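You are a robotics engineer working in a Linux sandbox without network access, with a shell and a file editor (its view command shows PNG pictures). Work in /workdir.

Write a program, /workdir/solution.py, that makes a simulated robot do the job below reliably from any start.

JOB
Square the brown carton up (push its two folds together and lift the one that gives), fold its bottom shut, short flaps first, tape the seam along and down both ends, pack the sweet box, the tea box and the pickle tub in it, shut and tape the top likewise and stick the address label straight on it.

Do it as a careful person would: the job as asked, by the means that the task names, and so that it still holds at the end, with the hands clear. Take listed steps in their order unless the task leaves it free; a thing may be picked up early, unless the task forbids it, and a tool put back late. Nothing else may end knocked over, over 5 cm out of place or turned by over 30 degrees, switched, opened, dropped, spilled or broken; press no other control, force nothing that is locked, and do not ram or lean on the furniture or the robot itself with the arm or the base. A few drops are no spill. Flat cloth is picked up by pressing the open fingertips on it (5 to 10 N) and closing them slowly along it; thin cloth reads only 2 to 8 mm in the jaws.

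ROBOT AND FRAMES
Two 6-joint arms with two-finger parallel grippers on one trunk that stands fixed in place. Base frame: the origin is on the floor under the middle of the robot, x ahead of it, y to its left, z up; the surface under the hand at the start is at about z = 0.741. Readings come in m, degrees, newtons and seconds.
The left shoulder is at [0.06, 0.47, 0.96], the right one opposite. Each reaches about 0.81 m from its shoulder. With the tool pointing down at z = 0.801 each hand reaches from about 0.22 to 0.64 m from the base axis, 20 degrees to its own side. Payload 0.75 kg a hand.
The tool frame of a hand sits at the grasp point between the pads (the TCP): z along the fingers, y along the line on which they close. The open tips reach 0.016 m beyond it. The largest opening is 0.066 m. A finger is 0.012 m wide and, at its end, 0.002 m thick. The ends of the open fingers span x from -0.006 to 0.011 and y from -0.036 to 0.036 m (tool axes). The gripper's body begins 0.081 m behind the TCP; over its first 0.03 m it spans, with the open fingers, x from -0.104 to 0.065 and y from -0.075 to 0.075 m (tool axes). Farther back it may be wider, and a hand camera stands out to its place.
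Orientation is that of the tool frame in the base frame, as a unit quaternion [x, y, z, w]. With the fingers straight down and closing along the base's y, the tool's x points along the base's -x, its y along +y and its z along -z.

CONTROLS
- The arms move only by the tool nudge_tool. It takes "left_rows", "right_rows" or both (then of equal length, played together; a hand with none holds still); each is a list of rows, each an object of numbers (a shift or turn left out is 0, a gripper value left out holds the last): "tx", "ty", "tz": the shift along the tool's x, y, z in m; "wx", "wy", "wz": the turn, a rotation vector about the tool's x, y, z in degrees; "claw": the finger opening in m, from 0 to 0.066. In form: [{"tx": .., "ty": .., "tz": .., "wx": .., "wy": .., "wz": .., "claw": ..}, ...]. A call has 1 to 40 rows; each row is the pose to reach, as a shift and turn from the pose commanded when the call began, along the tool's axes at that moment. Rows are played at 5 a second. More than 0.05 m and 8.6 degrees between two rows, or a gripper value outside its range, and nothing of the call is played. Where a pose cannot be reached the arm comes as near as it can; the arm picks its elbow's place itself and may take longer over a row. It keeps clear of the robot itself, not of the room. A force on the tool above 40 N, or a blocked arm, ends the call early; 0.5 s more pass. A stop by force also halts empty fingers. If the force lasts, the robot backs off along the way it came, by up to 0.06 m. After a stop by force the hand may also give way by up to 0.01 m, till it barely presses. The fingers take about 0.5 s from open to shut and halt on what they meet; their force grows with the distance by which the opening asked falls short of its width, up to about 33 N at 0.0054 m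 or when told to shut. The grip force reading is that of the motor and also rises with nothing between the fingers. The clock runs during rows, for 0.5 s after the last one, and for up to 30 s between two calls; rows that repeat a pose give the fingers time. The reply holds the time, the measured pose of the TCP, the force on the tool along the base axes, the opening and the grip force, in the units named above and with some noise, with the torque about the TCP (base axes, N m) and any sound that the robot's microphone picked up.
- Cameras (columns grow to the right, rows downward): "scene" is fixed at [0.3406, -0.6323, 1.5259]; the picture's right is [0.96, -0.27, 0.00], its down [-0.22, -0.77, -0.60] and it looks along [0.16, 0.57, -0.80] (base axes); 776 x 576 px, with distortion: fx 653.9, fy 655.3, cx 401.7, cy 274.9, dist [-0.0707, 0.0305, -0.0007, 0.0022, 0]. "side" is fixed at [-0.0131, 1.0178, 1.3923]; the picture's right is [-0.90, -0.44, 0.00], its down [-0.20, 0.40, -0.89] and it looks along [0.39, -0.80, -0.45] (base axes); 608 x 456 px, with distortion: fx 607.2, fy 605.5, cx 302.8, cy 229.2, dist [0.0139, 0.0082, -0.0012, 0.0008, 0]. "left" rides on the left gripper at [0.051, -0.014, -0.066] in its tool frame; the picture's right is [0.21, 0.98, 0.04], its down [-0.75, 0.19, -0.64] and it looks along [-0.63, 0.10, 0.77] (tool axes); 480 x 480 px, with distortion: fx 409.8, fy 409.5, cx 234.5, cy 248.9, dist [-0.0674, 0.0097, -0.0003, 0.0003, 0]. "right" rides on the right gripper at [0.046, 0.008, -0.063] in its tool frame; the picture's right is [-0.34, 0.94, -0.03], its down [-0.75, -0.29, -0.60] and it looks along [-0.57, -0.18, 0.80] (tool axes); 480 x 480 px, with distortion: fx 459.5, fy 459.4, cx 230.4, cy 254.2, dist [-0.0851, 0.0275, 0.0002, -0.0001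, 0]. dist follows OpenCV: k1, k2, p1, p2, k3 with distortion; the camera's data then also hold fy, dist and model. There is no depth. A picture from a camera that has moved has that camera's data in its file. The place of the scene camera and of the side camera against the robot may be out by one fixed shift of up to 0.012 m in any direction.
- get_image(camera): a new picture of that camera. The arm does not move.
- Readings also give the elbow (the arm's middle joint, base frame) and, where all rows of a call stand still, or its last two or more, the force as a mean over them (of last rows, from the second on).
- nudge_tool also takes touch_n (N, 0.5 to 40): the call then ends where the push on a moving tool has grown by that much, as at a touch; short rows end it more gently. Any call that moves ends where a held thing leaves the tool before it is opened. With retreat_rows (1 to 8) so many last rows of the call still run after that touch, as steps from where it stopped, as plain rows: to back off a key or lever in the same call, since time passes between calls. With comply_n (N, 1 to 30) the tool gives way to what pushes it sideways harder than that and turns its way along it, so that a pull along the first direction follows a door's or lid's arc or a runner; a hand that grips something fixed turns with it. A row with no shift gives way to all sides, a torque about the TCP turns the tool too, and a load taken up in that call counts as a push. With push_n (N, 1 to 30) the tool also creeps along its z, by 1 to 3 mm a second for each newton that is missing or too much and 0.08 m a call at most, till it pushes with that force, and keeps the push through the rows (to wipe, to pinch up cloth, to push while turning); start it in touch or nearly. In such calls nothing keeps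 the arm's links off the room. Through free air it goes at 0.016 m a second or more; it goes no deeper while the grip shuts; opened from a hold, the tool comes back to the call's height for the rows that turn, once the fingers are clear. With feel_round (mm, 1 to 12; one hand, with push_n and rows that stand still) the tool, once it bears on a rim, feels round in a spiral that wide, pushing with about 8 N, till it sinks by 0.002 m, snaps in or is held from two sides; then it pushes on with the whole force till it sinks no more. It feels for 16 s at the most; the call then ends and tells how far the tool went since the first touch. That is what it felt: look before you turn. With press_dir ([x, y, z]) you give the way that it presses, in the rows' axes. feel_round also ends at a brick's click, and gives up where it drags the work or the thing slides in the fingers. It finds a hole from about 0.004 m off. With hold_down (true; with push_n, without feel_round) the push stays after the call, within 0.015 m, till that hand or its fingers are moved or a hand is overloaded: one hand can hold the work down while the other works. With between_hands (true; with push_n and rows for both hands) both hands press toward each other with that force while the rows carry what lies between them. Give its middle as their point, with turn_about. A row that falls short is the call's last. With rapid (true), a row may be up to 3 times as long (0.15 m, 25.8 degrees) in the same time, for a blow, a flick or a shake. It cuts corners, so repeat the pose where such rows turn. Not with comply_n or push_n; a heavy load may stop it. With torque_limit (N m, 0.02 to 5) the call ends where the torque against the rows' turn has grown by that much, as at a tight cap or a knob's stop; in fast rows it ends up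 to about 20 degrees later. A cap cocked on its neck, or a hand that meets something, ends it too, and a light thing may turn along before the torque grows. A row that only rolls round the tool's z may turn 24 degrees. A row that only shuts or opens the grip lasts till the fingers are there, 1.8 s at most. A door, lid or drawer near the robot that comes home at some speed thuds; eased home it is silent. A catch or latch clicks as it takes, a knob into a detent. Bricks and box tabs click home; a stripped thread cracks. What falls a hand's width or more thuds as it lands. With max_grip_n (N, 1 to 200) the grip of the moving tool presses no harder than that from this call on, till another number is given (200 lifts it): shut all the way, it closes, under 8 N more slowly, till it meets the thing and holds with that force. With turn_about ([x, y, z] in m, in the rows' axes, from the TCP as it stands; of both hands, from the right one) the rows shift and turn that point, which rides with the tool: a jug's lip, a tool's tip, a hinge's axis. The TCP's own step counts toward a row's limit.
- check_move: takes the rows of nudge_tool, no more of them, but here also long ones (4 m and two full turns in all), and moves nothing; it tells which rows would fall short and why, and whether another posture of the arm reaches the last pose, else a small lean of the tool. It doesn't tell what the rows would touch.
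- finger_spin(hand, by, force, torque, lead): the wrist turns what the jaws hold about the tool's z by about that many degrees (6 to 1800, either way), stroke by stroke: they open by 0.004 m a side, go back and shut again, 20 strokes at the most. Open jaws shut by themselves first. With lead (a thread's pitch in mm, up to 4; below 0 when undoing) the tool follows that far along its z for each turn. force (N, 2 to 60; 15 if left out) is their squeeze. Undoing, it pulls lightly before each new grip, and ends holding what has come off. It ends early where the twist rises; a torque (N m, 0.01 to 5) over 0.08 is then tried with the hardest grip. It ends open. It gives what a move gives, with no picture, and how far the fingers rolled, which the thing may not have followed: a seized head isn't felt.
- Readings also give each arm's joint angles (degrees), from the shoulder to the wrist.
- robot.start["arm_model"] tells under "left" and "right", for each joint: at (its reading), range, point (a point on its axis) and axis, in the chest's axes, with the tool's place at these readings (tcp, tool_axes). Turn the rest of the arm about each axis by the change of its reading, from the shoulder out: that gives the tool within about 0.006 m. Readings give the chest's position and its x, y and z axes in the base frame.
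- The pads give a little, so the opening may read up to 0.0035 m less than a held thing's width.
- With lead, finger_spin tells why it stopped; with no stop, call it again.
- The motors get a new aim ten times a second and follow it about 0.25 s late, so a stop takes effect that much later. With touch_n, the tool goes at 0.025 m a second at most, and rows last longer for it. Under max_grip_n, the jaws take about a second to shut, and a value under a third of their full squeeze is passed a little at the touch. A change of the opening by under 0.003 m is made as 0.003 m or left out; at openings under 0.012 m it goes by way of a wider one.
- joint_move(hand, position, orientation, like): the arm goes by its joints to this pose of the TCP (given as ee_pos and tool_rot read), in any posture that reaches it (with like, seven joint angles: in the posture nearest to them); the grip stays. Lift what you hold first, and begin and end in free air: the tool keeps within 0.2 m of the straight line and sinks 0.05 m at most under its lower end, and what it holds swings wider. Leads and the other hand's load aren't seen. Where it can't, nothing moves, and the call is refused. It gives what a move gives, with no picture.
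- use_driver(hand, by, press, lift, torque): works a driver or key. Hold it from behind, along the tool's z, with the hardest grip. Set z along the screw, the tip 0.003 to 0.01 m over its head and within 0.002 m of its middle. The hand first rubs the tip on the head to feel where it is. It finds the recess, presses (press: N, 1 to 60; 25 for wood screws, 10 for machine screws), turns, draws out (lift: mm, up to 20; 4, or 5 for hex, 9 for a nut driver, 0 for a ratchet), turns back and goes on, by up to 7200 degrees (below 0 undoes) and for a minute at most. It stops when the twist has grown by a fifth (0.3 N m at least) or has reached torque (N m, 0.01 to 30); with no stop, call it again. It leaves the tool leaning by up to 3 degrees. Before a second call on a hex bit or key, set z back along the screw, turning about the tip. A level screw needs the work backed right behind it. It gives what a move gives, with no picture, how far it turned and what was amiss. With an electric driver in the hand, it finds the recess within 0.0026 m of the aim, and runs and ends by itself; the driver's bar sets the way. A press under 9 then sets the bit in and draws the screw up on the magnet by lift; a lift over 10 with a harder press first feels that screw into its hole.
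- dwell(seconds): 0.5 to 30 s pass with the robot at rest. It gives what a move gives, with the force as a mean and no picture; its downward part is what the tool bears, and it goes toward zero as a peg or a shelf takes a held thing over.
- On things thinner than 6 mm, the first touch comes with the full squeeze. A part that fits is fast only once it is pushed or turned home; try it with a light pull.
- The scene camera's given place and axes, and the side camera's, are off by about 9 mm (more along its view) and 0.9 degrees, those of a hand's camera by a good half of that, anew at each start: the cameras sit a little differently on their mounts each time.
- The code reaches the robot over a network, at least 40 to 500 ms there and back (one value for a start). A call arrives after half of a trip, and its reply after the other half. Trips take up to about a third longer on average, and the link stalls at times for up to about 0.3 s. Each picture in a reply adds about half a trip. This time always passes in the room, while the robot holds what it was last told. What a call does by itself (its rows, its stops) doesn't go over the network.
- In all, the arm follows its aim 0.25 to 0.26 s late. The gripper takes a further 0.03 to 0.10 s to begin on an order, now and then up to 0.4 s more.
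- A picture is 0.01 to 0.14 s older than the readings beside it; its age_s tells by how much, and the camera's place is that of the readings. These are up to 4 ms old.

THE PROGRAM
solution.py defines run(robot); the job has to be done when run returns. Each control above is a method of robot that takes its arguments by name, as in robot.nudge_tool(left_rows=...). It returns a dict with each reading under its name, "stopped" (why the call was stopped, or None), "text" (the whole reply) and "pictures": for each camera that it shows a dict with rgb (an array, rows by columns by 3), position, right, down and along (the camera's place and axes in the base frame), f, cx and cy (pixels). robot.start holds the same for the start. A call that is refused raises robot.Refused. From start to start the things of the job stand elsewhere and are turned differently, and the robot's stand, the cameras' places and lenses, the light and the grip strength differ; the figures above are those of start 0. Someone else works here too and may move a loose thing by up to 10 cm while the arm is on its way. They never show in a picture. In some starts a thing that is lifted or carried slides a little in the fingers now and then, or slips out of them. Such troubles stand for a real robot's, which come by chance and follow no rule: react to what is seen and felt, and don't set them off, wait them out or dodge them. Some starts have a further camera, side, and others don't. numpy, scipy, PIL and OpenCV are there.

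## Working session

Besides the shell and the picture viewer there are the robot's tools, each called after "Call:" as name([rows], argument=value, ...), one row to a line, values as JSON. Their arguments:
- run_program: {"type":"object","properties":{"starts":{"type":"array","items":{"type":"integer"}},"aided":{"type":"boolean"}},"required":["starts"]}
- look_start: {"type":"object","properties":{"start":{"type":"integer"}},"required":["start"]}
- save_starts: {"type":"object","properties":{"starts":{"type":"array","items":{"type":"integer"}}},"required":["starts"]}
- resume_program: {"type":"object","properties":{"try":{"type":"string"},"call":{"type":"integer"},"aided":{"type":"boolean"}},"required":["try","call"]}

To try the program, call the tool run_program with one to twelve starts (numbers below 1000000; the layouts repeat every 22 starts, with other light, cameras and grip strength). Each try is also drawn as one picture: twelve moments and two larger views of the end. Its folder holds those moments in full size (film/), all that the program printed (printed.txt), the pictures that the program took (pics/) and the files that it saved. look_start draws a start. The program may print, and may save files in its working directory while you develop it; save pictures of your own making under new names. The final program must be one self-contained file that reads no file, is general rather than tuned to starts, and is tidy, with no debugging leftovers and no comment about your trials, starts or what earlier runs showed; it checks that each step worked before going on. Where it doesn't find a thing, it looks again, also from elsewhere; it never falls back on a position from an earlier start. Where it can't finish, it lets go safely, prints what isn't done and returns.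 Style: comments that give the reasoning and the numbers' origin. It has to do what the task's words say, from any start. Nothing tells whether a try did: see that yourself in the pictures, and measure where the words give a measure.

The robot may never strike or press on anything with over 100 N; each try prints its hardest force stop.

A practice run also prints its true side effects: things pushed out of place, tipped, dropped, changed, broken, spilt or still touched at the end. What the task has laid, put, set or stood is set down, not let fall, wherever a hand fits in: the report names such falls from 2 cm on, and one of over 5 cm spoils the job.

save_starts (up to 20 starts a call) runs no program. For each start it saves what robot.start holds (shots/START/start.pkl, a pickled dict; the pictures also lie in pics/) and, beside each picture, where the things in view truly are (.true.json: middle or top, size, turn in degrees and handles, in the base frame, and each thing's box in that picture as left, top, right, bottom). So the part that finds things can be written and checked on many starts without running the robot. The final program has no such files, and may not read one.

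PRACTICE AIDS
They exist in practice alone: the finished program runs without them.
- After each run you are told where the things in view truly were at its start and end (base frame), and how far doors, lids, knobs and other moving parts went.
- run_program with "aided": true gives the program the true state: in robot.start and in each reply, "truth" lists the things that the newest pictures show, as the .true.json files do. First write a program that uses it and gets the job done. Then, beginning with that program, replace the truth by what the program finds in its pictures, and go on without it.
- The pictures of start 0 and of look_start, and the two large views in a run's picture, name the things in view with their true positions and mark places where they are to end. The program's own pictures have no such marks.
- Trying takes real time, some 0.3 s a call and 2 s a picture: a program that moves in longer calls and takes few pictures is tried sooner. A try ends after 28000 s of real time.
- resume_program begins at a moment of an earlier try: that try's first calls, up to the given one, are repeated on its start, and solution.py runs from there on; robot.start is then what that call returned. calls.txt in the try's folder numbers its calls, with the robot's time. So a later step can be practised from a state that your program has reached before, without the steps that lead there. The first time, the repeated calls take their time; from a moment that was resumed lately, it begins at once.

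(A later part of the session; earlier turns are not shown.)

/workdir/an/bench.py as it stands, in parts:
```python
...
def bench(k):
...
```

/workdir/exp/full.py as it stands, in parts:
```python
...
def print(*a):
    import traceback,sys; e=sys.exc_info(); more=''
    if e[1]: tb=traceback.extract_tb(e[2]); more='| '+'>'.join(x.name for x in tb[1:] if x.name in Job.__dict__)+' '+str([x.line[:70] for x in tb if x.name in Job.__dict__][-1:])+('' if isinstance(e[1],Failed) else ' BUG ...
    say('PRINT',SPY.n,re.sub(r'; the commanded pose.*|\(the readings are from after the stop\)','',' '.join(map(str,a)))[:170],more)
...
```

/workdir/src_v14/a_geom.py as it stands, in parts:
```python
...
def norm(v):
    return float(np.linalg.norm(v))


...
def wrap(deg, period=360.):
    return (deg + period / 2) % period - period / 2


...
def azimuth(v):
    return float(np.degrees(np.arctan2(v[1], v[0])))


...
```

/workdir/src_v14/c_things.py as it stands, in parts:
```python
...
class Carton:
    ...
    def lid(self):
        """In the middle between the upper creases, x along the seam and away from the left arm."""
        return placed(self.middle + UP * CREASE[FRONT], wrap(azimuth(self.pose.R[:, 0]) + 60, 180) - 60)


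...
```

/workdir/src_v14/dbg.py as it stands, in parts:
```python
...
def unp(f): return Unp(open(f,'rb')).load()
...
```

```bash
cd /workdir && cat src/b_arm.py
```

```text
# ======================================================================== moving

SAG = np.radians([0, .16, .13, 1., .15, 0])       # how far the soft joints yield, per N m
GIVE = np.radians([.67, .3, .23, .8, .26, 1.])    # the same under a push, which the motors do not offset
ROW_KEYS = ('tx', 'ty', 'tz', 'wx', 'wy', 'wz')


class Arm:
    """One arm's state. Poses are true ones: the readings, corrected by `errors`."""

    def __init__(self, hand):
        self.hand = hand
        # Joint offsets (6, rad), shift and tilt of the arm's foot (3 + 3), and of its camera (3 + 3).
        self.errors = np.zeros(18)
        self.drag = np.zeros(6)         # -1..1: which way each joint's friction last held it back
        self.trim = np.zeros(3)         # added to the aim where the hand came to rest beside it
        self.idle = True                # it may be moved out of the other arm's way
        self.carry(False)

    def carry(self, holding, load=(), weight=(0., TIP)):
        """Note what the hand holds: its boxes, and its weight (N) with the point where that acts, in tool axes."""
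        self.holding, self.load, self.weight = holding, load, weight
        self.grasp = self.width if holding else 0.

    def foot(self):
        base = shoulder(self.hand)
        return Pose(base + self.errors[6:9], from_vec(self.errors[9:12])) @ Pose(-base)

    def pose_at(self, q):
        return self.foot() @ chain(self.hand, q + self.errors[:6])[0]

    def solve(self, pose, flip):
        q = inverse(self.hand, self.foot().inv() @ pose, flip)
        return None if q is None else q - self.errors[:6]

    def read(self, reply):
        self.q = np.radians(np.delete(reply[self.hand + '_joint angles'], 2))
        self.reading = Pose(reply[self.hand + '_ee_pos'], chain(self.hand, self.q)[0].R)
        self.force = np.array(reply.get(self.hand + '_mean force', reply[self.hand + '_ft_force']))
        self.width = reply[self.hand + '_width']

    @property
    def pose(self):
        # The position is read more finely than the joint angles are.
        return self.pose_at(self.q).shifted(self.reading.p - chain(self.hand, self.q)[0].p)

    def order_for(self, q, ease=1.):
        """The pose to order so that the joints, which sag and stick, come to rest at q."""
        self.drag = ease * np.clip(self.drag + np.degrees(q - self.aim_q) / .4, -1, 1)
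        self.aim_q = q
        torque = gravity_torques(self.hand, q)
        friction = np.radians([.2, .12 + .064 * abs(torque[1]), .36, .16, .14, .24])
        lift = GIVE * push_torques(self.hand, q, self.weight[0] * UP, self.weight[1])
        return chain(self.hand, q - SAG * torque + lift + self.drag * friction)[0]

    @property
    def flipped(self):
        return self.aim_q[4] + self.errors[4] < 0

    def pressing(self, pose, force, at=TIP):
        """The aim under which the soft arm stays at `pose` while its point `at` exerts `force`."""
        q = self.solve(pose, self.flipped)
        if q is None:
            raise OutOfReach(f'the {self.hand} arm does not reach')
        return self.pose_at(q + GIVE * push_torques(self.hand, q, force, at))

    def take_stock(self):
        """After a stop the robot orders the pose that it measures, and sags from there."""
        self.aim, self.aim_q, self.drag, self.trim = self.pose, self.q, np.zeros(6), np.zeros(3)
        self.order = self.order_for(self.q)

    def follow(self, poses, flip):
        """Joint angles along the poses in one posture, or None where it does not reach them smoothly."""
        path = []
        for pose in poses:
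            q = self.solve(pose, flip)
            # A straight wrist or elbow is avoided: there a small step needs a large turn of the joints.
            if q is None or (q < JOINT_LOW + .05).any() or (q > JOINT_HIGH - .05).any() or abs(q[4]) < .12 or q[2] < .5:
                return None
            if path and np.abs(q - path[-1]).max() > .9:
                return None
            path.append(q)

    def clearance(self, q, opening, solids, finger_solids=None, load=None):
        """The least gap between the arm and the solids. The fingers may be given solids of their own."""
        tool, joints, _ = chain(self.hand, q + self.errors[:6])
        tool = self.foot() @ tool
        links = link_points(joints)
        gaps = solids.distance(np.concatenate([links, tool @ BODY_POINTS]))
        gaps[:len(links)] -= LINK_RADIUS
        near = finger_points(round(opening, 3))
        if load is not None:
            near = np.concatenate([near, load])
        return float(min(gaps.min(), (finger_solids or solids).distance(tool @ near).min()))

    def boxes(self, q=None, opening=None):
        q = self.q if q is None else q
        own = arm_boxes(self.hand, q + self.errors[:6], self.width if opening is None else opening)
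        return [b.moved(self.foot()) for b in own] + [b.moved(self.pose_at(q)) for b in self.load]


class Body:
    """Both arms: straight moves by rows, and moves by the joints round what is in the way."""

    def __init__(self, robot):
        self.robot = robot
        self.left, self.right = self.arms = Arm('left'), Arm('right')
        self.things = {}                # name: boxes of all that the arms have to keep clear of
        self.scene_errors = np.zeros(6)     # shift and tilt of the scene camera
        self.chance = np.random.default_rng(0)
        self.heard = ''                 # the sounds since this was last emptied
        self.note(robot.start)
        for arm in self.arms:
            arm.take_stock()

    def note(self, reply):
        """Take in a reply. Gives why the call fell short, if it did."""
        self.reply = reply
        self.heard += str(reply.get('heard') or '')
        stop = str(reply.get('stopped') or ''.join(key for key in reply if 'out of reach' in key))
        for arm in self.arms:
            arm.read(reply)
            if stop:
                arm.take_stock()
        for arm in self.arms:
            if arm.width < arm.grasp - .012 or arm.holding and f'({arm.hand} hand): the held thing left' in stop:
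                name = arm.holding.name
                arm.carry(False)
                raise Missed(f'the {name} slipped out of the hand')
        return stop

    def other(self, arm):
        return self.right if arm is self.left else self.left

    def solids(self, arm=None, without=(), extra=()):
        """What stands in the room; for an arm, the other arm as well."""
        boxes = TRUNK + [b for name, bs in self.things.items() if name not in without for b in bs] + list(extra)
        return Solids(boxes + (self.other(arm).boxes() if arm else []))

    def play(self, rows, claws, ease=1., **options):
        """Play one pose a row for each arm in `rows`."""
        first, count = 0, len(next(iter(rows.values())))
        while first < count:
            angles = {arm: [arm.solve(pose.shifted(arm.trim), arm.flipped)
                            for pose in poses[first:first + 40]] for arm, poses in rows.items()}
            if any(q is None or (q < JOINT_LOW).any() or (q > JOINT_HIGH).any() for path in angles.values() for q in path):
                raise OutOfReach('an arm does not reach')
            call = {}
            for arm, path in angles.items():
                start = arm.order.inv()
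                steps = [start @ arm.order_for(q, ease) for q in path]
                arm.order, arm.aim = arm.order @ steps[-1], rows[arm][first + len(path) - 1]
                call[arm.hand + '_rows'] = [
                    dict(zip(ROW_KEYS, [*s.p.tolist(), *np.degrees(to_vec(s.R)).tolist()])) for s in steps]
                if claws.get(arm) is not None:
                    for row, claw in zip(call[arm.hand + '_rows'], np.broadcast_to(claws[arm], count)[first:]):
                        row['claw'] = float(claw)
            stop = self.note(self.robot.nudge_tool(**call, **options))
            # Card that slides off both fingers is reported as lost even if the hand only pushed it.
            if slid := re.search(r'in row (\d+) .* the held thing left', stop):
                first += int(slid[1])
                self.move_both({arm: [poses[first - 1]] for arm, poses in rows.items()}, rest=0)
            elif stop:
                raise Stopped(f'a move was stopped: {stop}')
            else:
                first += 40

    def move(self, arm, poses, step=.025, turn=7., rest=1, claw=None, **options):
        """Go straight through the poses. `rest` rows at the end let the lagging arm arrive."""
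        poses = between([arm.aim] + (poses if isinstance(poses, list) else [poses]), step, turn)[1:]
        self.play({arm: poses + poses[-1:] * rest}, {arm: claw}, **options)

    def move_both(self, ways, step=.025, turn=7., rest=1, **options):
        """As move, for both arms in step; `ways` gives each as many poses."""
        rows = {arm: [arm.aim] for arm in ways}
        for goals in zip(*ways.values()):
            pairs = [(rows[arm][-1], goal) for arm, goal in zip(ways, goals)]
            n = max(len(between(pair, step, turn)) - 1 for pair in pairs)
            for arm, (a, b) in zip(ways, pairs):
                rows[arm] += [a.toward(b, k / n) for k in range(1, n + 1)]
        self.play({arm: r[1:] + r[-1:] * rest for arm, r in rows.items()}, {}, **options)

    def grip(self, arm, opening, **options):
        self.move(arm, arm.aim, rest=3, claw=opening, **options)
        return arm.width

    def settle(self, *arms):
        """Take out most of what the hands, in free air, still lie off their aims."""
        for arm in arms:
            arm.trim = np.clip(arm.trim + .75 * (arm.aim.p - arm.pose.p), -.012, .012)
        self.move_both({arm: [arm.aim] for arm in arms})

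    def creep(self, arm, goal, stages=3):
        """Go straight to the goal in stages, and before each take out what the hand lies beside its line."""
        start, way = arm.aim, unit(goal.p - arm.aim.p)
        for k in range(1, stages + 1):
            off = arm.aim.p - arm.pose.p
            arm.trim = np.clip(arm.trim + .75 * (off - way * (off @ way)), -.012, .012)
            self.move(arm, start.toward(goal, k / stages), step=.008)

    def wait(self, seconds):
        self.note(self.robot.dwell(seconds=seconds))

    def route(self, arm, goal, margin):
        """Joint angles to pass on the way to `goal`: none, or the shortest free one of many random detours."""
        solids, load, start = self.solids(arm), skin_of(arm.load), arm.q
        lever = np.array([.6, .6, .45, .2, .25, .14]) + (.1 if arm.load else 0)    # metres swept per radian

        def gap(q):
            return arm.clearance(q, arm.width, solids, load=load)

        ends = [(q, gap(q) - .002) for q in (start, goal)]

        def free(a, b):
            n = int(norm((b - a) * lever) / .02) + 2
            for k in sorted(range(1, n + 1), key=lambda k: -(k & -k)):      # coarse steps first
                q = a + (b - a) * k / n
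                # The ends may lie nearer to things than the margin; it grows with the way from them.
                if gap(q) < min(margin, *(g + growth * norm((q - end) * lever) for end, g in ends)):
                    return False
            return True

        def detour(q):
            return np.clip(q + self.chance.normal([0, -.3, -.1, 0, 0, 0], [.3, .25, .3, .4, .4, .4]) * self.chance.uniform(.2, 1.5),
                           JOINT_LOW + .1, JOINT_HIGH - .1)

        def way_out(q):
            """The roomiest of some places to which the hand can go straight from q."""
            paths = [arm.follow([arm.pose_at(q).back(.03).shifted(shift)], q[4] + arm.errors[4] < 0) for shift in self.chance.normal(.04 * UP, .04, (60, 3))]
            return max([q] + [path[0] for path in paths if path is not None and free(q, path[0])], key=gap)

        for count, growth in ((0, .12), (40, .12), (100, .12), (300, .06), (600, .03)):
            first, last = ([way_out(start)], [way_out(goal)]) if count > 40 else ([], [])
            ways = [[]] + [[detour(start + (goal - start) * self.chance.random())] for _ in range(count)]
            ways += [[detour(start), detour(goal)] for _ in range(count)]
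            ways = [first + w + last for w in ways if all(q[2] > .5 and abs(q[4]) > .1 and chain(arm.hand, q)[1][3, 0] > .1 for q in w)]
            for way in sorted(ways, key=lambda w: np.linalg.norm(np.diff([start, *w, goal], axis=0) * lever, axis=1).sum()):
                if all(free(a, b) for a, b in zip([start, *way], [*way, goal])):
                    return way
        raise NoRoom(f'no free way for the {arm.hand} arm')

    def go(self, arm, goal, margin=.03):
        """Move by the joints, through free air, to the joint angles `goal`."""
        arm.trim = np.zeros(3)
        for q in self.route(arm, goal, margin) + [goal]:
            self.swing(arm, q)

    def swing(self, arm, q, depth=0):
        start = arm.aim_q = arm.q
        order = arm.order_for(q)
        try:
            reply = self.robot.joint_move(hand=arm.hand, position=order.p.tolist(), like=np.insert(np.degrees(q), 2, 0).tolist(),
                                          orientation=Rotation.from_matrix(order.R).as_quat().tolist())
        except self.robot.Refused as refusal:
            # joint_move refuses ways that bulge or sink much; their halves do so less.
            if depth == 3:
                raise Failed(f'the {arm.hand} arm cannot go on: {refusal}')
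            self.swing(arm, (start + q) / 2, depth + 1)
            self.swing(arm, q, depth + 1)
            return
        arm.aim, arm.order = arm.pose_at(q), order
        if self.note(reply):
            raise Stopped(f'the {arm.hand} arm was stopped on its way')

    def park(self, arm):
        """Fold the arm up over its own side of the trunk, out of the other's way."""
        self.go(arm, np.radians([5, -35, 105, 0, 85, 0]))
        arm.idle = True

    def choose(self, move, ignored=(), alone=False, enough=.02):
        """The best option of a move that the arm can follow, as (joint angles, poses, ...).

        Costs count in metres of clearance, and more clearance than `enough` earns nothing.
        """
        arm, best, best_score = getattr(self, move.hand), None, -np.inf
        solids = [self.solids(None if alone else arm, (*ignored, *move.ignores, *more)) for more in ((), move.touches)]
        load = skin_of(move.load)
        for option in sorted(move.options, key=lambda o: o[0]):
            if enough - option[0] <= best_score:
                break
            poses = between(option[1], .04, 12.)
            for flip in (False, True):
                path = arm.follow(poses, flip)
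                if path is None:
                    continue
                cost = option[0] + .0005 * np.abs(path[0] - arm.q).max() + .02 * max(0., .45 - np.abs(path[:, 4]).min())
                gap = enough
                for q in path[::-1]:
                    gap = min(gap, arm.clearance(q, move.opening, *solids, load))
                    if gap < move.least or gap - cost <= best_score:
                        break
                else:
                    best, best_score = (path, *option[1:]), gap - cost
        if best is None:
            raise NoRoom(f'the {arm.hand} arm finds no room for its move')
        return best

    def can(self, move, ignored=()):
        with suppress(NoRoom):
            return self.choose(move, ignored, alone=True, enough=max(move.least, .006))

    def begin(self, move, margin=.025, alone=False):
        """Bring the hand, opened as the move needs it, to where the move begins. Gives (poses, ...)."""
        arm = getattr(self, move.hand)
        other = self.other(arm)
        path, *chosen = self.choose(move, alone=alone or other.idle)
        if other.idle:
            passing = [*np.linspace(arm.q, path[0], 12), *path]
            if min(arm.clearance(q, OPEN, Solids(other.boxes()), load=skin_of(arm.load)) for q in passing) < .05:
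                self.park(other)
        if not arm.holding and abs(arm.width - move.opening) > .003:
            self.grip(arm, move.opening)
        self.go(arm, path[0], margin)
        arm.idle = False
        return chosen


class Move:
    """The ways in which a hand can do something, as options of (cost, poses, ...).

    The whole arm may come near the things that it `ignores`; the fingers and their load may
    also come near those that it `touches`. To all else the gap is to be `least` or more.
    """

    def __init__(self, hand, opening, options, ignores=(), touches=(), load=(), least=.003):
        self.hand, self.opening, self.options = hand, opening, options
        self.ignores, self.touches, self.load, self.least = ignores, touches, load, least
```

```bash
cd /workdir && cat src/g_plan.py && grep -n "^def " src/f_moves.py
```

```text
# ======================================================================== where to work

class Plan:
    """The spots on the table at which the stages of the job are within reach and have room.

    The goods do not count as obstacles: those that are in the way are put aside.
    """

    def __init__(self, bench):
        self.bench, self.body = bench, bench.body
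        self.loose = [*CARD, *(good.name for good in bench.goods)]
        self.swept = []             # boxes that the hands and the carton will pass through
        self.offset = np.zeros(3)   # of the grid of spots, in its steps

    def spots(self, x, y, yaw, spans=(.12, .2, 30)):
        """Spots round the given one, the nearest first; a turn of 7.5 degrees counts as 2 cm."""
        steps = np.array([.02, .02, 7.5])
        grid = itertools.product(*(range(-n, n + 1) for n in np.round(spans / steps).astype(int)))
        return [placed((x + dx, y + dy, self.bench.height), yaw + turn) for dx, dy, turn in (sorted(grid, key=norm) + self.offset) * steps]

    def stands_free(self, boxes, overhang, gap):
        points = np.concatenate([box.skin(.04) for box in boxes])
        return ((self.bench.table.inv() @ points)[:, 0].min() > -overhang
                and self.body.solids(without=['table', *self.loose]).distance(points).min() > gap)

    def check_way(self, shapes):
        if not all(self.stands_free(shape.boxes(), np.inf, .008) for shape in shapes[::-1]):
            raise NoRoom('something is in the way of the carton')

    def trial(self, cartons, moves, overhang, gap):
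        """What is swept if the carton takes these shapes and the hands make these moves; None where they cannot."""
        swept = [box for carton in cartons for box in carton.boxes()]
        if not self.stands_free(swept, overhang, gap):
            return None
        self.body.things['carton'] = swept
        try:
            paths = [(move, self.body.choose(move, self.loose[1:], alone=True, enough=.006)[0]) for move in moves]
        except Failed:
            return None
        return lambda: swept + [box for move, path in paths for q in path for box in
                                arm_boxes(move.hand, q, move.opening) + [b.moved(chain(move.hand, q)[0]) for b in move.load]]

    def find(self, what, spots, cartons, moves, overhang, gap=.012):
        """Among the first spots that will do, the one from which the carton may stray farthest."""
        def forgives(spot, play):
            slips = [placed((x * play, y * play, 0), 0) @ spot @ placed((0, 0, 0), 300 * x * y * play) for x in (1, -1) for y in (1, -1)]
            return not play or all(self.trial(cartons(spot), moves(slip), overhang, gap + play) for slip in slips)

        best, plays = None, [0, .005, .01, .014]
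        for spot in itertools.islice(filter(lambda spot: self.trial(cartons(spot), moves(spot), overhang, gap), spots), 30):
            while plays and forgives(spot, plays[0]):
                best, plays = spot, plays[1:]
            if not plays:
                break
        if best is None:
            raise Failed(f'there is no room on the table to {what}')
        self.count = 4 - len(plays)
        self.swept += self.trial(cartons(best), moves(best), overhang, gap)()
        return best

    def shutting(self, lid, rest):
        yield far_short(lid)
        yield steadying(lid)
        yield taping(lid, self.bench.gun)
        yield from (near_short(lid), wringing(lid, rest), far_long(lid, wrung(rest)), near_long(lid, rest))

    def squaring(self, spot):
        yield creasing(bent(spot, 90).lid)
        yield from (raising(None, spot), bending(spot), carrying(bent(spot, 90), standing(self.bottom), 'right', (FRONT, BACK), .014))

    def opening(self, spot, lifting):
        flat = self.bench.carton
        lying = flat.at(spot @ FLAT_MIDDLE.inv())
        self.check_way(marching(lying, self.bend, OPENED))
        yield from (popping(lying), stopping(lying), lifting(flat.at(lying.pose, OPENED), self.bend))
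        yield from (dragging(flat, spot, hand) for hand in SIDE if not lies_at(flat, spot))

    def filling(self, spot):
        carton = standing(spot, upper=TOP)
        self.check_way(tumbling(standing(self.bottom), carton))
        yield from (packing(carton.lid, good, place, least=0.) for good, place in zip(self.bench.goods, (1, -1, 0)))
        yield from (splaying(carton.lid, hand) for hand in SIDE)
        yield from (turning(standing(self.bottom), carton, hand) for hand in SIDE)

    def finishing(self, spot):
        carton = standing(spot, upper=TOP)
        self.check_way([standing(self.fill.toward(spot, t), upper=TOP) for t in (.25, .5, .75)])
        yield carrying(standing(self.fill, upper=TOP), carton, 'left', (LEFT,), 0)
        yield from self.shutting(carton.lid, -45)
        carton.flaps = dict.fromkeys(carton.flaps, 90.)
        self.body.things['carton'] = carton.boxes()
        yield taking_label(self.bench.label, carton.lid, lambda move: self.body.can(move, self.loose[1:]))

    def make(self):
        """A spot that suits one stage may leave no room for a later one. Then the next attempt starts from other spots."""
        flat, self.swept = self.bench.carton, []
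        try:
            self.find_spots()
        finally:
            self.bench.enter_carton(flat)
            self.offset = self.body.chance.uniform(-1.5, 1.5, 3)
        self.keep_out = Solids([b for b in self.swept if b.pose.p[2] - np.abs(b.pose.R[2]) @ b.half < self.bench.height + .07])

    def find_spots(self):
        """The searches start where both arms reach best, with the seam pointing at the left shoulder."""
        bench, flat = self.bench, self.bench.carton
        x = max(.4, (bench.table @ [0, -bench.table.p[1], 0])[0] + .14)
        self.bottom = self.find('shut the bottom', self.spots(x, -.06, -25), lambda s: [standing(s)], lambda s: self.shutting(standing(s).lid, 0), .02)
        self.bend = self.find('square the carton', self.spots(x, -.06, -65), lambda s: [bent(s, c) for c in (33, 90, 135)], self.squaring, .02)
        for lifting in (raising, rearing):
            with suppress(Failed if lifting is raising else ()):
                self.flat = self.find('open the carton', [flat.pose @ FLAT_MIDDLE] + self.spots(x + .04, -.16, -72),
                                      lambda s: [flat.at(pose) for pose in sliding(flat, s)[2:]], lambda s: self.opening(s, lifting), .07, .002)
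                break
        self.fill = self.find('fill the carton', self.spots(x - .02, -.02, -10), lambda s: [splayed(s)], self.filling, .035, .008)
        self.top = self.find('shut the top', self.spots(x, -.04, -25), lambda s: [standing(s, upper=TOP)], self.finishing, .02)

    def at_hand(self, good, pose):
        """Whether a good that lies so is out of the way, and the left hand can take it while the carton stands to be filled."""
        if self.keep_out.distance(skin_of(good.boxes(pose))).min() < (.012 if pose is good.pose else .02):
            return False
        self.body.things['carton'] = splayed(self.fill.shifted(.01 * EY)).boxes()
        handy = all(self.body.can(taking(good, pose, 'left', dip)) for dip in (78, 66))
        self.bench.enter_carton(self.bench.carton)
        return handy
9:def lifted(pose, height):
13:def outer_tip(R, outward):
23:def sliding(flat, spot):
28:def lies_at(flat, spot):
33:def dragging(flat, spot, hand):
43:def stopping(flat):
56:def popping(flat):
74:def bent(spot, corner):
80:def holding_tube(spot, roll, slant):
86:def marching(tube, spot, corner):
92:def raising(tube, spot, first=OPENED):
108:def rearing(tube, spot):
121:def pushing_wall(tube, dip, roll, gap=0.):
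126:def bending(spot, corner=OPENED):
134:def carrying(carton, goal, hand, walls, lift):
154:def is_short(side):
158:def on_flap(lid, side, angle, out, along=0.):
164:def folding_force(lid, side, angle, out, rest=0.):
171:def closing_force(lid, side, angle, out, rest):
176:def creasing(lid):
185:def near_short(lid):
193:def far_short(lid):
205:def wrung(rest):
210:def wringing(lid, rest):
220:def long_fold(rest):
226:def far_long(lid, rest):
235:def near_long(lid, rest):
249:def splayed(spot):
255:def splaying(lid, hand):
265:def pressing_lid(lid, hand, x, y, opening, dips, swerves=(0, 20, 40, -20), rolls=(0, 180), above=.035):
286:def taking_gun(pose):
291:def shifting_gun(pose, goal):
301:def rolling(lid, x, z, slope):
309:def taping(lid, gun):
318:def spanning(lid):
323:def steadying(lid):
329:def axle_way(start, goal):
338:def tumbling(start, goal):
344:def turning(start, goal, hand):
370:def good_hold(good, dip):
375:def alike(good, pose):
380:def taking(good, pose, hand, dip, leans=(0,)):
389:def packing(lid, good, place, dips=(78, 72, 66), least=-.006):
408:def label_axes(pitch, swerve, roll):
413:def laying_label(lid, swerve, roll):
421:def taking_label(label, lid, can):
```

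```bash
cd /workdir && sed -n '/^def carrying/,/^def [a-z_]*(/p;/^def taking_gun/,/^def [a-z_]*(/p;/^def sliding/,/^def [a-z_]*(/p;/^def standing/,/^def [a-z_]*(/p' src/f_moves.py; sed -n '/^class Pose/,/^def /p' src/a_geom.py; cat ed.py
```

```text
def sliding(flat, spot):
    """The flat carton's poses on its way to lie with its middle on the spot."""
    return [(flat.pose @ FLAT_MIDDLE).toward(spot, t) @ FLAT_MIDDLE.inv() for t in np.linspace(0, 1, 5)]


def lies_at(flat, spot):
def carrying(carton, goal, hand, walls, lift):
    """A hand takes the open carton by the upright flap of one of these walls and sets it down as `goal`."""
    options = []
    for (k, wall), roll, slant in itertools.product(enumerate(walls), (90, -90), (0, 20, -20, 35, -35)):
        flap = carton.flap(wall, carton.upper)
        take = Pose(flap @ [0, .058, 0], pointing(flap.R[:, 2], 90, roll) @ rot(EY, slant))
        leave = goal.pose @ carton.pose.inv() @ take
        options.append((k * .004 + abs(slant) * 2e-4,
                        [lifted(take, .045), take, lifted(take, lift), lifted(leave, lift), leave, lifted(leave, .045)]))
    return Move(hand, .03, options, CARD)


# ------------------------------------------------------------------------ folding flaps
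# A flap is named by `side`, the unit vector from the lid's middle to its wall, in the lid's axes.

DOWN = 90.                  # a shut flap's angle
FOLD = np.linspace(0, DOWN, 10)
SPRING = 42.                # degrees by which a crease springs back


def is_short(side):
def taking_gun(pose):
    hold = pose @ GUN_HOLD
    return Move('right', .04, [(0, [lifted(hold.back(.07), .05), hold.back(.04), hold, lifted(hold.back(.03), .04)])], ['tape gun'], ['table'], least=.002)


def shifting_gun(pose, goal):
class Pose:
    """A place and axes. `a @ b` chains poses, `a @ points` maps points."""

    def __init__(self, p=(0., 0., 0.), R=np.eye(3)):
        self.p, self.R = np.array(p, float), np.array(R, float)

    def __matmul__(self, other):
        if isinstance(other, Pose):
            return Pose(self.p + self.R @ other.p, self.R @ other.R)
        return np.asarray(other, float) @ self.R.T + self.p

    def inv(self):
        return Pose(-self.p @ self.R, self.R.T)

    def shifted(self, v):
        return Pose(self.p + v, self.R)

    def back(self, distance):
        """Drawn back along its own z."""
        return self.shifted(-distance * self.R[:, 2])

    def turned(self, axis, deg, about):
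        R = rot(axis, deg)
        return Pose(about + R @ (self.p - about), R @ self.R)

    def toward(self, other, share):
        return Pose(self.p + share * (other.p - self.p), self.R @ from_vec(share * to_vec(self.R.T @ other.R)))

    def angle_to(self, other):
        return float(np.degrees(np.arccos(np.clip((np.sum(self.R * other.R) - 1) / 2, -1, 1))))


def placed(p, yaw):
def sub(f,a,b):
    f=[g for g in __import__('glob').glob('/workdir/src/'+f+'_*.py')][0] if len(f)==1 else f
    s=open(f).read(); assert s.count(a)==1,(f,s.count(a),a); open(f,'w').write(s.replace(a,b))
def cut(f,a,b,new):
    f=__import__('glob').glob(f'/workdir/src/{f}_*.py')[0]
    s=open(f).read(); assert s.count(a)==1; i=s.index(a); j=s.index(b,i) if b else len(s); open(f,'w').write(s[:i]+new+s[j:])
```

```bash
cd /workdir && sed -n 1,125p src/c_things.py; cat dryall.sh; cat exp/full.py
```

```text
# ======================================================================== the things

# The carton is a stock size: inside length and width, board, flap length, gap beside a flap.
LENGTH, WIDTH, BOARD, FLAP, SLOT = .21, .15, .004, .075, .0035
FRONT, RIGHT, BACK, LEFT = range(4)
BOTTOM, TOP = -1, 1
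SPAN = (LENGTH, WIDTH, LENGTH, WIDTH)
CREASE = (.0505, .0465, .0505, .0465)       # from mid-height; the short flaps fold under the long ones
END = LENGTH / 2 + BOARD                    # outside of an end wall, from the middle
LID = CREASE[FRONT] + BOARD / 2             # outside of the shut top or bottom


class Carton:
    """The carton's shape. Its pose is in the middle of the front wall's inside, the wall that
    lies on the table at first: x to the right, y to the carton's top, z into the carton."""

    def __init__(self, pose, corner=2.):
        self.pose, self.corner = pose, corner           # corner: 2 degrees when flat, 90 when square
        self.flaps = {(k, end): 0. for k in range(4) for end in (BOTTOM, TOP)}

    def edge(self, k):
        """The middle of the crease at which wall k begins."""
        side = WIDTH * np.array([cosd(self.corner), 0, sind(self.corner)])
        return self.pose @ (EX * LENGTH * (.5 if k % 4 in (1, 2) else -.5) + side * (k % 4 > 1))

    @property
    def middle(self):
        return (self.edge(0) + self.edge(2)) / 2

    def wall(self, k):
        """x along the wall, y to the top, z inward."""
        a, b, y = self.edge(k), self.edge(k + 1), self.pose.R[:, 1]
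        x = unit(b - a)
        z = np.cross(x, y)
        return Pose((a + b) / 2 - z * BOARD / 2, np.column_stack([x, y, z]))

    def flap(self, k, end, angle=None):
        """x along the crease, y from there along the flap, z to its inner side."""
        angle = self.flaps[k, end] if angle is None else angle
        return self.wall(k) @ Pose((0, end * CREASE[k], 0), np.diag([end, end, 1.]) @ rot(EX, angle))

    def wall_box(self, k):
        return Box(self.wall(k), (-SPAN[k] / 2, SPAN[k] / 2), (-CREASE[k], CREASE[k]), (-BOARD / 2, BOARD / 2))

    def flap_box(self, k, end, angle=None):
        return Box(self.flap(k, end, angle), (SLOT - SPAN[k] / 2, SPAN[k] / 2 - SLOT), (0, FLAP), (-BOARD / 2, BOARD / 2))

    def boxes(self, without=()):
        return ([self.wall_box(k) for k in range(4) if k not in without]
                + [self.flap_box(*key) for key in self.flaps if key not in without])

    def at(self, pose, corner=None):
        moved = Carton(pose, corner or self.corner)
        moved.flaps = dict(self.flaps)
        return moved

    @property
    def stands(self):
        return abs(self.pose.R[2, 1]) > .5

    @property
    def upper(self):
        return TOP if self.pose.R[2, 1] > 0 else BOTTOM

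    def covers(self, point):
        """Whether the point, seen from above, lies within the standing carton."""
        return (np.abs(self.lid.inv() @ [*point[:2], 0])[:2] < [LENGTH / 2, WIDTH / 2]).all()

    @property
    def upper_flaps(self):
        """In the order of folding: near and far short, far and near long."""
        return [(min(range(4), key=lambda k: self.wall(k).R[:, 2] @ self.lid.R @ side), self.upper) for side in (-EX, EX, EY, -EY)]

    @property
    def lid(self):
        """In the middle between the upper creases, x along the seam and away from the left arm."""
        return placed(self.middle + UP * CREASE[FRONT], wrap(azimuth(self.pose.R[:, 0]) + 60, 180) - 60)


def standing(spot, corner=90., upper=BOTTOM):
    """The carton on its open top flaps or on its shut bottom, with its middle over the spot and its seam along the spot's x."""
    along = spot.R[:, 0]
    carton = Carton(Pose(R=np.column_stack([along, upper * UP, np.cross(along, upper * UP)])), corner)
    carton.pose = carton.pose.shifted(spot.p + UP * (LID if upper == TOP else CREASE[FRONT] + FLAP) - carton.middle)
    if upper == TOP:
        carton.flaps.update({(k, BOTTOM): 90. for k in range(4)})
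    return carton


def block(x, y, z):
    return np.array(list(itertools.product(x, y, z)))


def disc(centre, radius):
    return np.array([centre + radius * heading(a) for a in range(0, 360, 12)])


def drum(pose, radius, z):
    """A cylinder as four boxes."""
    return [Box(pose @ placed((0, 0, 0), a), (-.96 * radius, .96 * radius), (-.38 * radius, .38 * radius), z) for a in (0, 45, 90, 135)]


class Thing:
    """A loose thing, known by its colour. Its pose lies on the table under its middle."""

    period = 360.               # the turn after which it looks the same
    size_doubt = .003           # how far its size may be from the usual one
    roughness = .0028           # and its outline from the simple shape
    faint = 0                   # so many of its corners may not show in its colour
    home = None                 # once it is taken: where it lay, and the hand's way to lay it there and leave

    def __init__(self, name, colour, size):
        self.name, self.colour, self.size, self.pose = name, colour, np.array(size), None
        corners = self.corners(self.size)
        self.area, self.middle = size[0] * size[1], (corners.min(0) + corners.max(0)) / 2

    def top(self):
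        """Points on top of the part by which it is taken."""
        return block(np.linspace(-.33, .33, 7), np.linspace(-.33, .33, 7), (1,)) * self.size

    def boxes(self, pose=None):
        x, y, z = self.size
        return [Box(pose or self.pose, (-x / 2, x / 2), (-y / 2, y / 2), (0, z))]
# sh dryall.sh "flags" layouts...
F=$1; shift; rm -f /tmp/dry_*.txt
echo $@ | tr ' ' '\n' | xargs -P2 -I{} sh -c "./py an/dry.py {} $F > /tmp/dry_{}.txt 2>&1"
for k in $@; do cat /tmp/dry_$k.txt | cut -c1-230; done

MAKE=Job
STOP=None; PRE=''
def truth_carton(T):
    T={n[13:]:t for n,t in T.items() if n.startswith('brown carton')}; N=('front','right','back','left')
    w=next((90+f*(T[f'{n} wall']['now']-90) for n,f in(('left',1),('right',1),('back',-1)) if f'{n} wall' in T),None)
    if w is None: return None
    c=Carton(Pose(),w); A=[];B=[]
    for k,n in enumerate(N):
        t=T.get(n+' wall' if k else '')
        if t: A.append(c.wall(k).p); B.append(t['centre'])
        for e,en in((-1,'bottom'),(1,'top')):
            t=T.get(f'{n} {en} flap'); c.flaps[k,e]=t['now'] if t else np.nan
            if t: A.append(c.flap_box(k,e).pose.p); B.append(t['centre'])
    A,B=np.array(A),np.array(B); R=Rotation.align_vectors(B-B.mean(0),A-A.mean(0))[0].as_matrix()
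    c.pose=Pose(B.mean(0)-R@A.mean(0),R); return c
def merged(views):
    T={}
    for v in views: T.update(v.truth)
    return T
_picture=Sight.picture
def picture(self,arm=None):
    v=_picture(self,arm); v.n=SPY.n; v.truth=dict(SPY.now); return v
Sight.picture=picture
def gauge(): return getattr(JOB,'G',Pose())
_track=Bench.track
def track(self,views,shift=.015,corners=None,flaps=None):
    last=self.carton; t0=time.time(); c=_track(self,views,shift,corners,flaps); t=truth_carton(merged(views))
    os.makedirs('tr',exist_ok=True); pickle.dump(([v.n for v in views],[(v.rgb,v.told,v.q,v.arm and v.arm.hand,v.focal,v.centre,v.dist,v.pose,v.robot) for v in views],last,(shift,corners,flaps),t,gauge(),c),open(f'tr/{SPY.n}.pkl','wb'))
    s=f'track #{SPY.n} v{len(views)} {time.time()-t0:.0f}s share {self.share:.2f}'
    if c: s+=f' moved {I((c.middle-last.middle)*1e3)} {wrap(azimuth(c.pose.R[:,0])-azimuth(last.pose.R[:,0]),180):.0f} corner {c.corner:.0f} flaps {I([c.flaps[k] for k in flaps or {}])}'
    if t:
        e=c or last; e=e.at(gauge()@e.pose); up=abs(e.pose.R[2,1])>.5
        s+=f' | ERR {I((e.middle-t.middle)*1e3)} {wrap(azimuth(e.pose.R[:,0])-azimuth(t.pose.R[:,0]),180):.1f} true corner {t.corner:.0f} tilt {np.degrees(np.arccos(min(1,abs(t.pose.R[2,1 if up else 2])))):.0f} flaps '+str([round(t.flaps[t.facing(-e.wall(k[0]).R[:,2])],0) for k in flaps or {}]).replace('.0','').replace(' ','')
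    say(s); return c
Bench.track=track
def report(tag,thing,views,ok):
    t=merged(views).get({'tape gun':'red tape gun'}.get(thing.name,thing.name)); s=f'{tag} #{SPY.n} {thing.name} {ok}'
    if t and ok and hasattr(JOB,'G'):
        p=gauge()@thing.pose; s+=f' ERR {I((p.p-t["centre"])[:2]*1e3)} {wrap(azimuth(p.R[:,0])-t["yaw"]-90*(thing.name=="address label"),thing.period):.0f}'
        if norm((p.p-t["centre"])[:2])<.004 and (thing.period<90 or abs(wrap(azimuth(p.R[:,0])-t["yaw"]-90*(thing.name=="address label"),thing.period))<3): return ok
    if hasattr(JOB,'G') or not ok: say(s)
    return ok
_spot=Bench.spot; Bench.spot=lambda s,thing,views,bar=0:_spot(s,thing,views,1) if bar else report('spot',thing,views,_spot(s,thing,views))
_confirm=Bench.confirm; Bench.confirm=lambda s,thing,view:report('confirm',thing,[view],_confirm(s,thing,view))
def main(job):
    steps=job.steps()+[('tidying up',job.tidy_up)]; exec(PRE,globals(),dict(job=job,body=job.body,bench=job.bench,left=job.left,right=job.right))
    for k in range(getattr(job,'k',0),STOP or len(steps)):
        job.k=k; checkpoint(job,f's{k}'); say('--',steps[k][0])
        if not job.accomplish(*steps[k]): say('EXC gave up'); break
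        if k==0:
            t=truth_carton(SPY.T)
            if t: job.G=t.pose@job.bench.carton.pose.inv(); say('gauge',I((job.G@job.bench.carton.middle-job.bench.carton.middle)*1e3),round(azimuth(job.G.R[:,0]),1))
            class V: truth=SPY.T
            for g in(*job.bench.goods,job.bench.gun,job.bench.label): report('survey',g,[V],True)
        if k==1: job.plan.swept=[]; say(' '.join(f'{n} {I([*s.p[:2]*1e3,azimuth(s.R[:,0])])}' for n,s in vars(job.plan).items() if isinstance(s,Pose)))
_bare=Bench.shows_bare
def shows_bare(s,views,normal,spots):
    v=_bare(s,views,normal,spots)
    if v: say('bare',SPY.n,len(views),I(normal),'False')
    return v
Bench.shows_bare=shows_bare
_roller=Bench.find_roller
def find_roller(s,view,guess):
    v=_roller(s,view,guess); say('roller',SPY.n,I(guess*1e3),'False' if v is None else I((v-guess)*1e3)); return v
Bench.find_roller=find_roller
def print(*a):
    import traceback,sys; e=sys.exc_info(); more=''
    if e[1]: tb=traceback.extract_tb(e[2]); more='| '+'>'.join(x.name for x in tb[1:] if x.name in Job.__dict__)+' '+str([x.line[:70] for x in tb if x.name in Job.__dict__][-1:])+('' if isinstance(e[1],Failed) else ' BUG '+repr(e[1])+tb[-1].line)
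    say('PRINT',SPY.n,re.sub(r'; the commanded pose.*|\(the readings are from after the stop\)','',' '.join(map(str,a)))[:170],more)
Carton.facing=lambda s,d:(min(range(4),key=lambda k:s.wall(k).R[:,2]@d),s.upper)
Job.label_manner=None; Job.slip=np.zeros(3)
_share=Sight.share
def share(s,view,colour,points):
    v=_share(s,view,colour,points); say('share',SPY.n,colour,round(v,2),view.sees(points).sum(),len(points),'False' if v<.6 else ''); return v
Sight.share=share
_packed=Bench.packed
def packed(s,good):
    v=_packed(s,good); say('packed',SPY.n,good.name,v); return v
Bench.packed=packed
```

```bash
cd /workdir && grep -h "out of reach" runs/07[5-9]*/log.txt runs/080*/log.txt | cut -c1-330 | head -8; grep -n "begin(\|\.choose(" src/d_sight.py src/e_find.py; sed -n '/    def look/,/^    def [a-z_]*(/p' src/d_sight.py | head -50
cat > an/stray.py <<'E'
from dev import *
import glob
out=[]
for f in sorted(glob.glob('runs/07[57]*/ck_s10.pkl')+glob.glob('runs/080*/ck_s10.pkl')):
    try: j=unp(f)[2]
    except Exception as e: continue
    c=j.bench.carton; out.append((round(norm((c.middle-j.plan.fill.p)[:2])*1e3),round(wrap(azimuth(c.lid.R[:,0])-azimuth(j.plan.fill.R[:,0]),180))))
print(sorted(out))
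E
./py an/stray.py
```

```text
TEXT 507 ["left hand out of reach, approached as far as the arm can: row 1 (row 1: the arm can't take that pose from this posture; short by 0.0 m and 3.0 degrees)"]
PRINT 507 Trouble with shutting the top: a move was stopped: left hand out of reach, approached as far as the arm can | shut>watch_flaps ['carton = self.bench.watch(arms, corners=(80, 96) if unsure and self.be']
TEXT 501 ["left hand out of reach, approached as far as the arm can: row 1 (row 1: the arm can't take that pose from this posture; short by 0.0 m and 4.0 degrees)"]
PRINT 501 Trouble with shutting the top: a move was stopped: left hand out of reach, approached as far as the arm can | shut>watch_flaps ['carton = self.bench.watch(arms, corners=(80, 96) if unsure and self.be']
TEXT 177 ["left hand out of reach, approached as far as the arm can: row 6 (row 6: the arm would meet the robot's body; short by 0.005 m and 0.0 degrees)"]
PRINT 177 Trouble with opening the carton: a move was stopped: left hand out of reach, approached as far as the arm can | open_carton>drag ['body.move_both({arm: [way[1], arm.pressing(way[1], -10 * UP)] for arm,']
TEXT 179 ["right hand out of reach, approached as far as the arm can: row 1 (row 1: the arm can't take that pose from this posture; short by 0.0 m and 3.0 degrees)"]
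TEXT 150 ["left hand out of reach, approached as far as the arm can: row 6 (row 6: the arm would meet the robot's body; short by 0.005 m and 0.0 degrees)"]
src/d_sight.py:256:        body.begin(Move(arm.hand, OPEN, options, load=arm.load, least=.015))
    def look(self, arm, target, distance, swerve=0., dip=60., roll=None):
        """A picture of `target` by the hand's camera, as nearly as the arm can from the given side.

        swerve: how far the view's heading departs from that of the arm; roll: 180 has the camera under the hand.
        """
        body, side, options = self.body, SIDE[arm.hand], []
        rolls = [(abs(d) * 5e-5, roll + d) for d in (0, -20, 20)] if roll is not None else [(0, r) for r in range(45, 360, 45)]
        for turn, lower, (cost, r) in itertools.product((0, -15, 15, -30, 30), (0, 8, 16, 24, 32, -8), rolls):
            along = heading(azimuth(target - shoulder(arm.hand)) + side * (swerve + turn))
            along = along * cosd(dip - lower) - UP * sind(dip - lower)
            # The fingers fill the picture's lower corners, so the target is put above its middle.
            R = axes_zx(along, np.cross(along, UP)) @ rot(UP, side * r) @ rot(EX, -6)
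            options.append((cost + abs(turn) * 1e-4 + abs(lower) * 1.5e-4, [Pose(target - along * distance, R) @ self.mounts[arm].inv()]))
        body.begin(Move(arm.hand, OPEN, options, load=arm.load, least=.015))
        arm.idle = True
        return self.picture(arm)

    def tones(self, view, points):
[(0, 0), (1, -1), (1, 1), (2, -3), (2, -1), (2, 0), (2, 0), (2, 0), (2, 1), (3, 0), (3, 0), (3, 1), (3, 1), (4, -2), (5, 1), (6, 1), (8, 1), (75, 1), (75, 1)]
```

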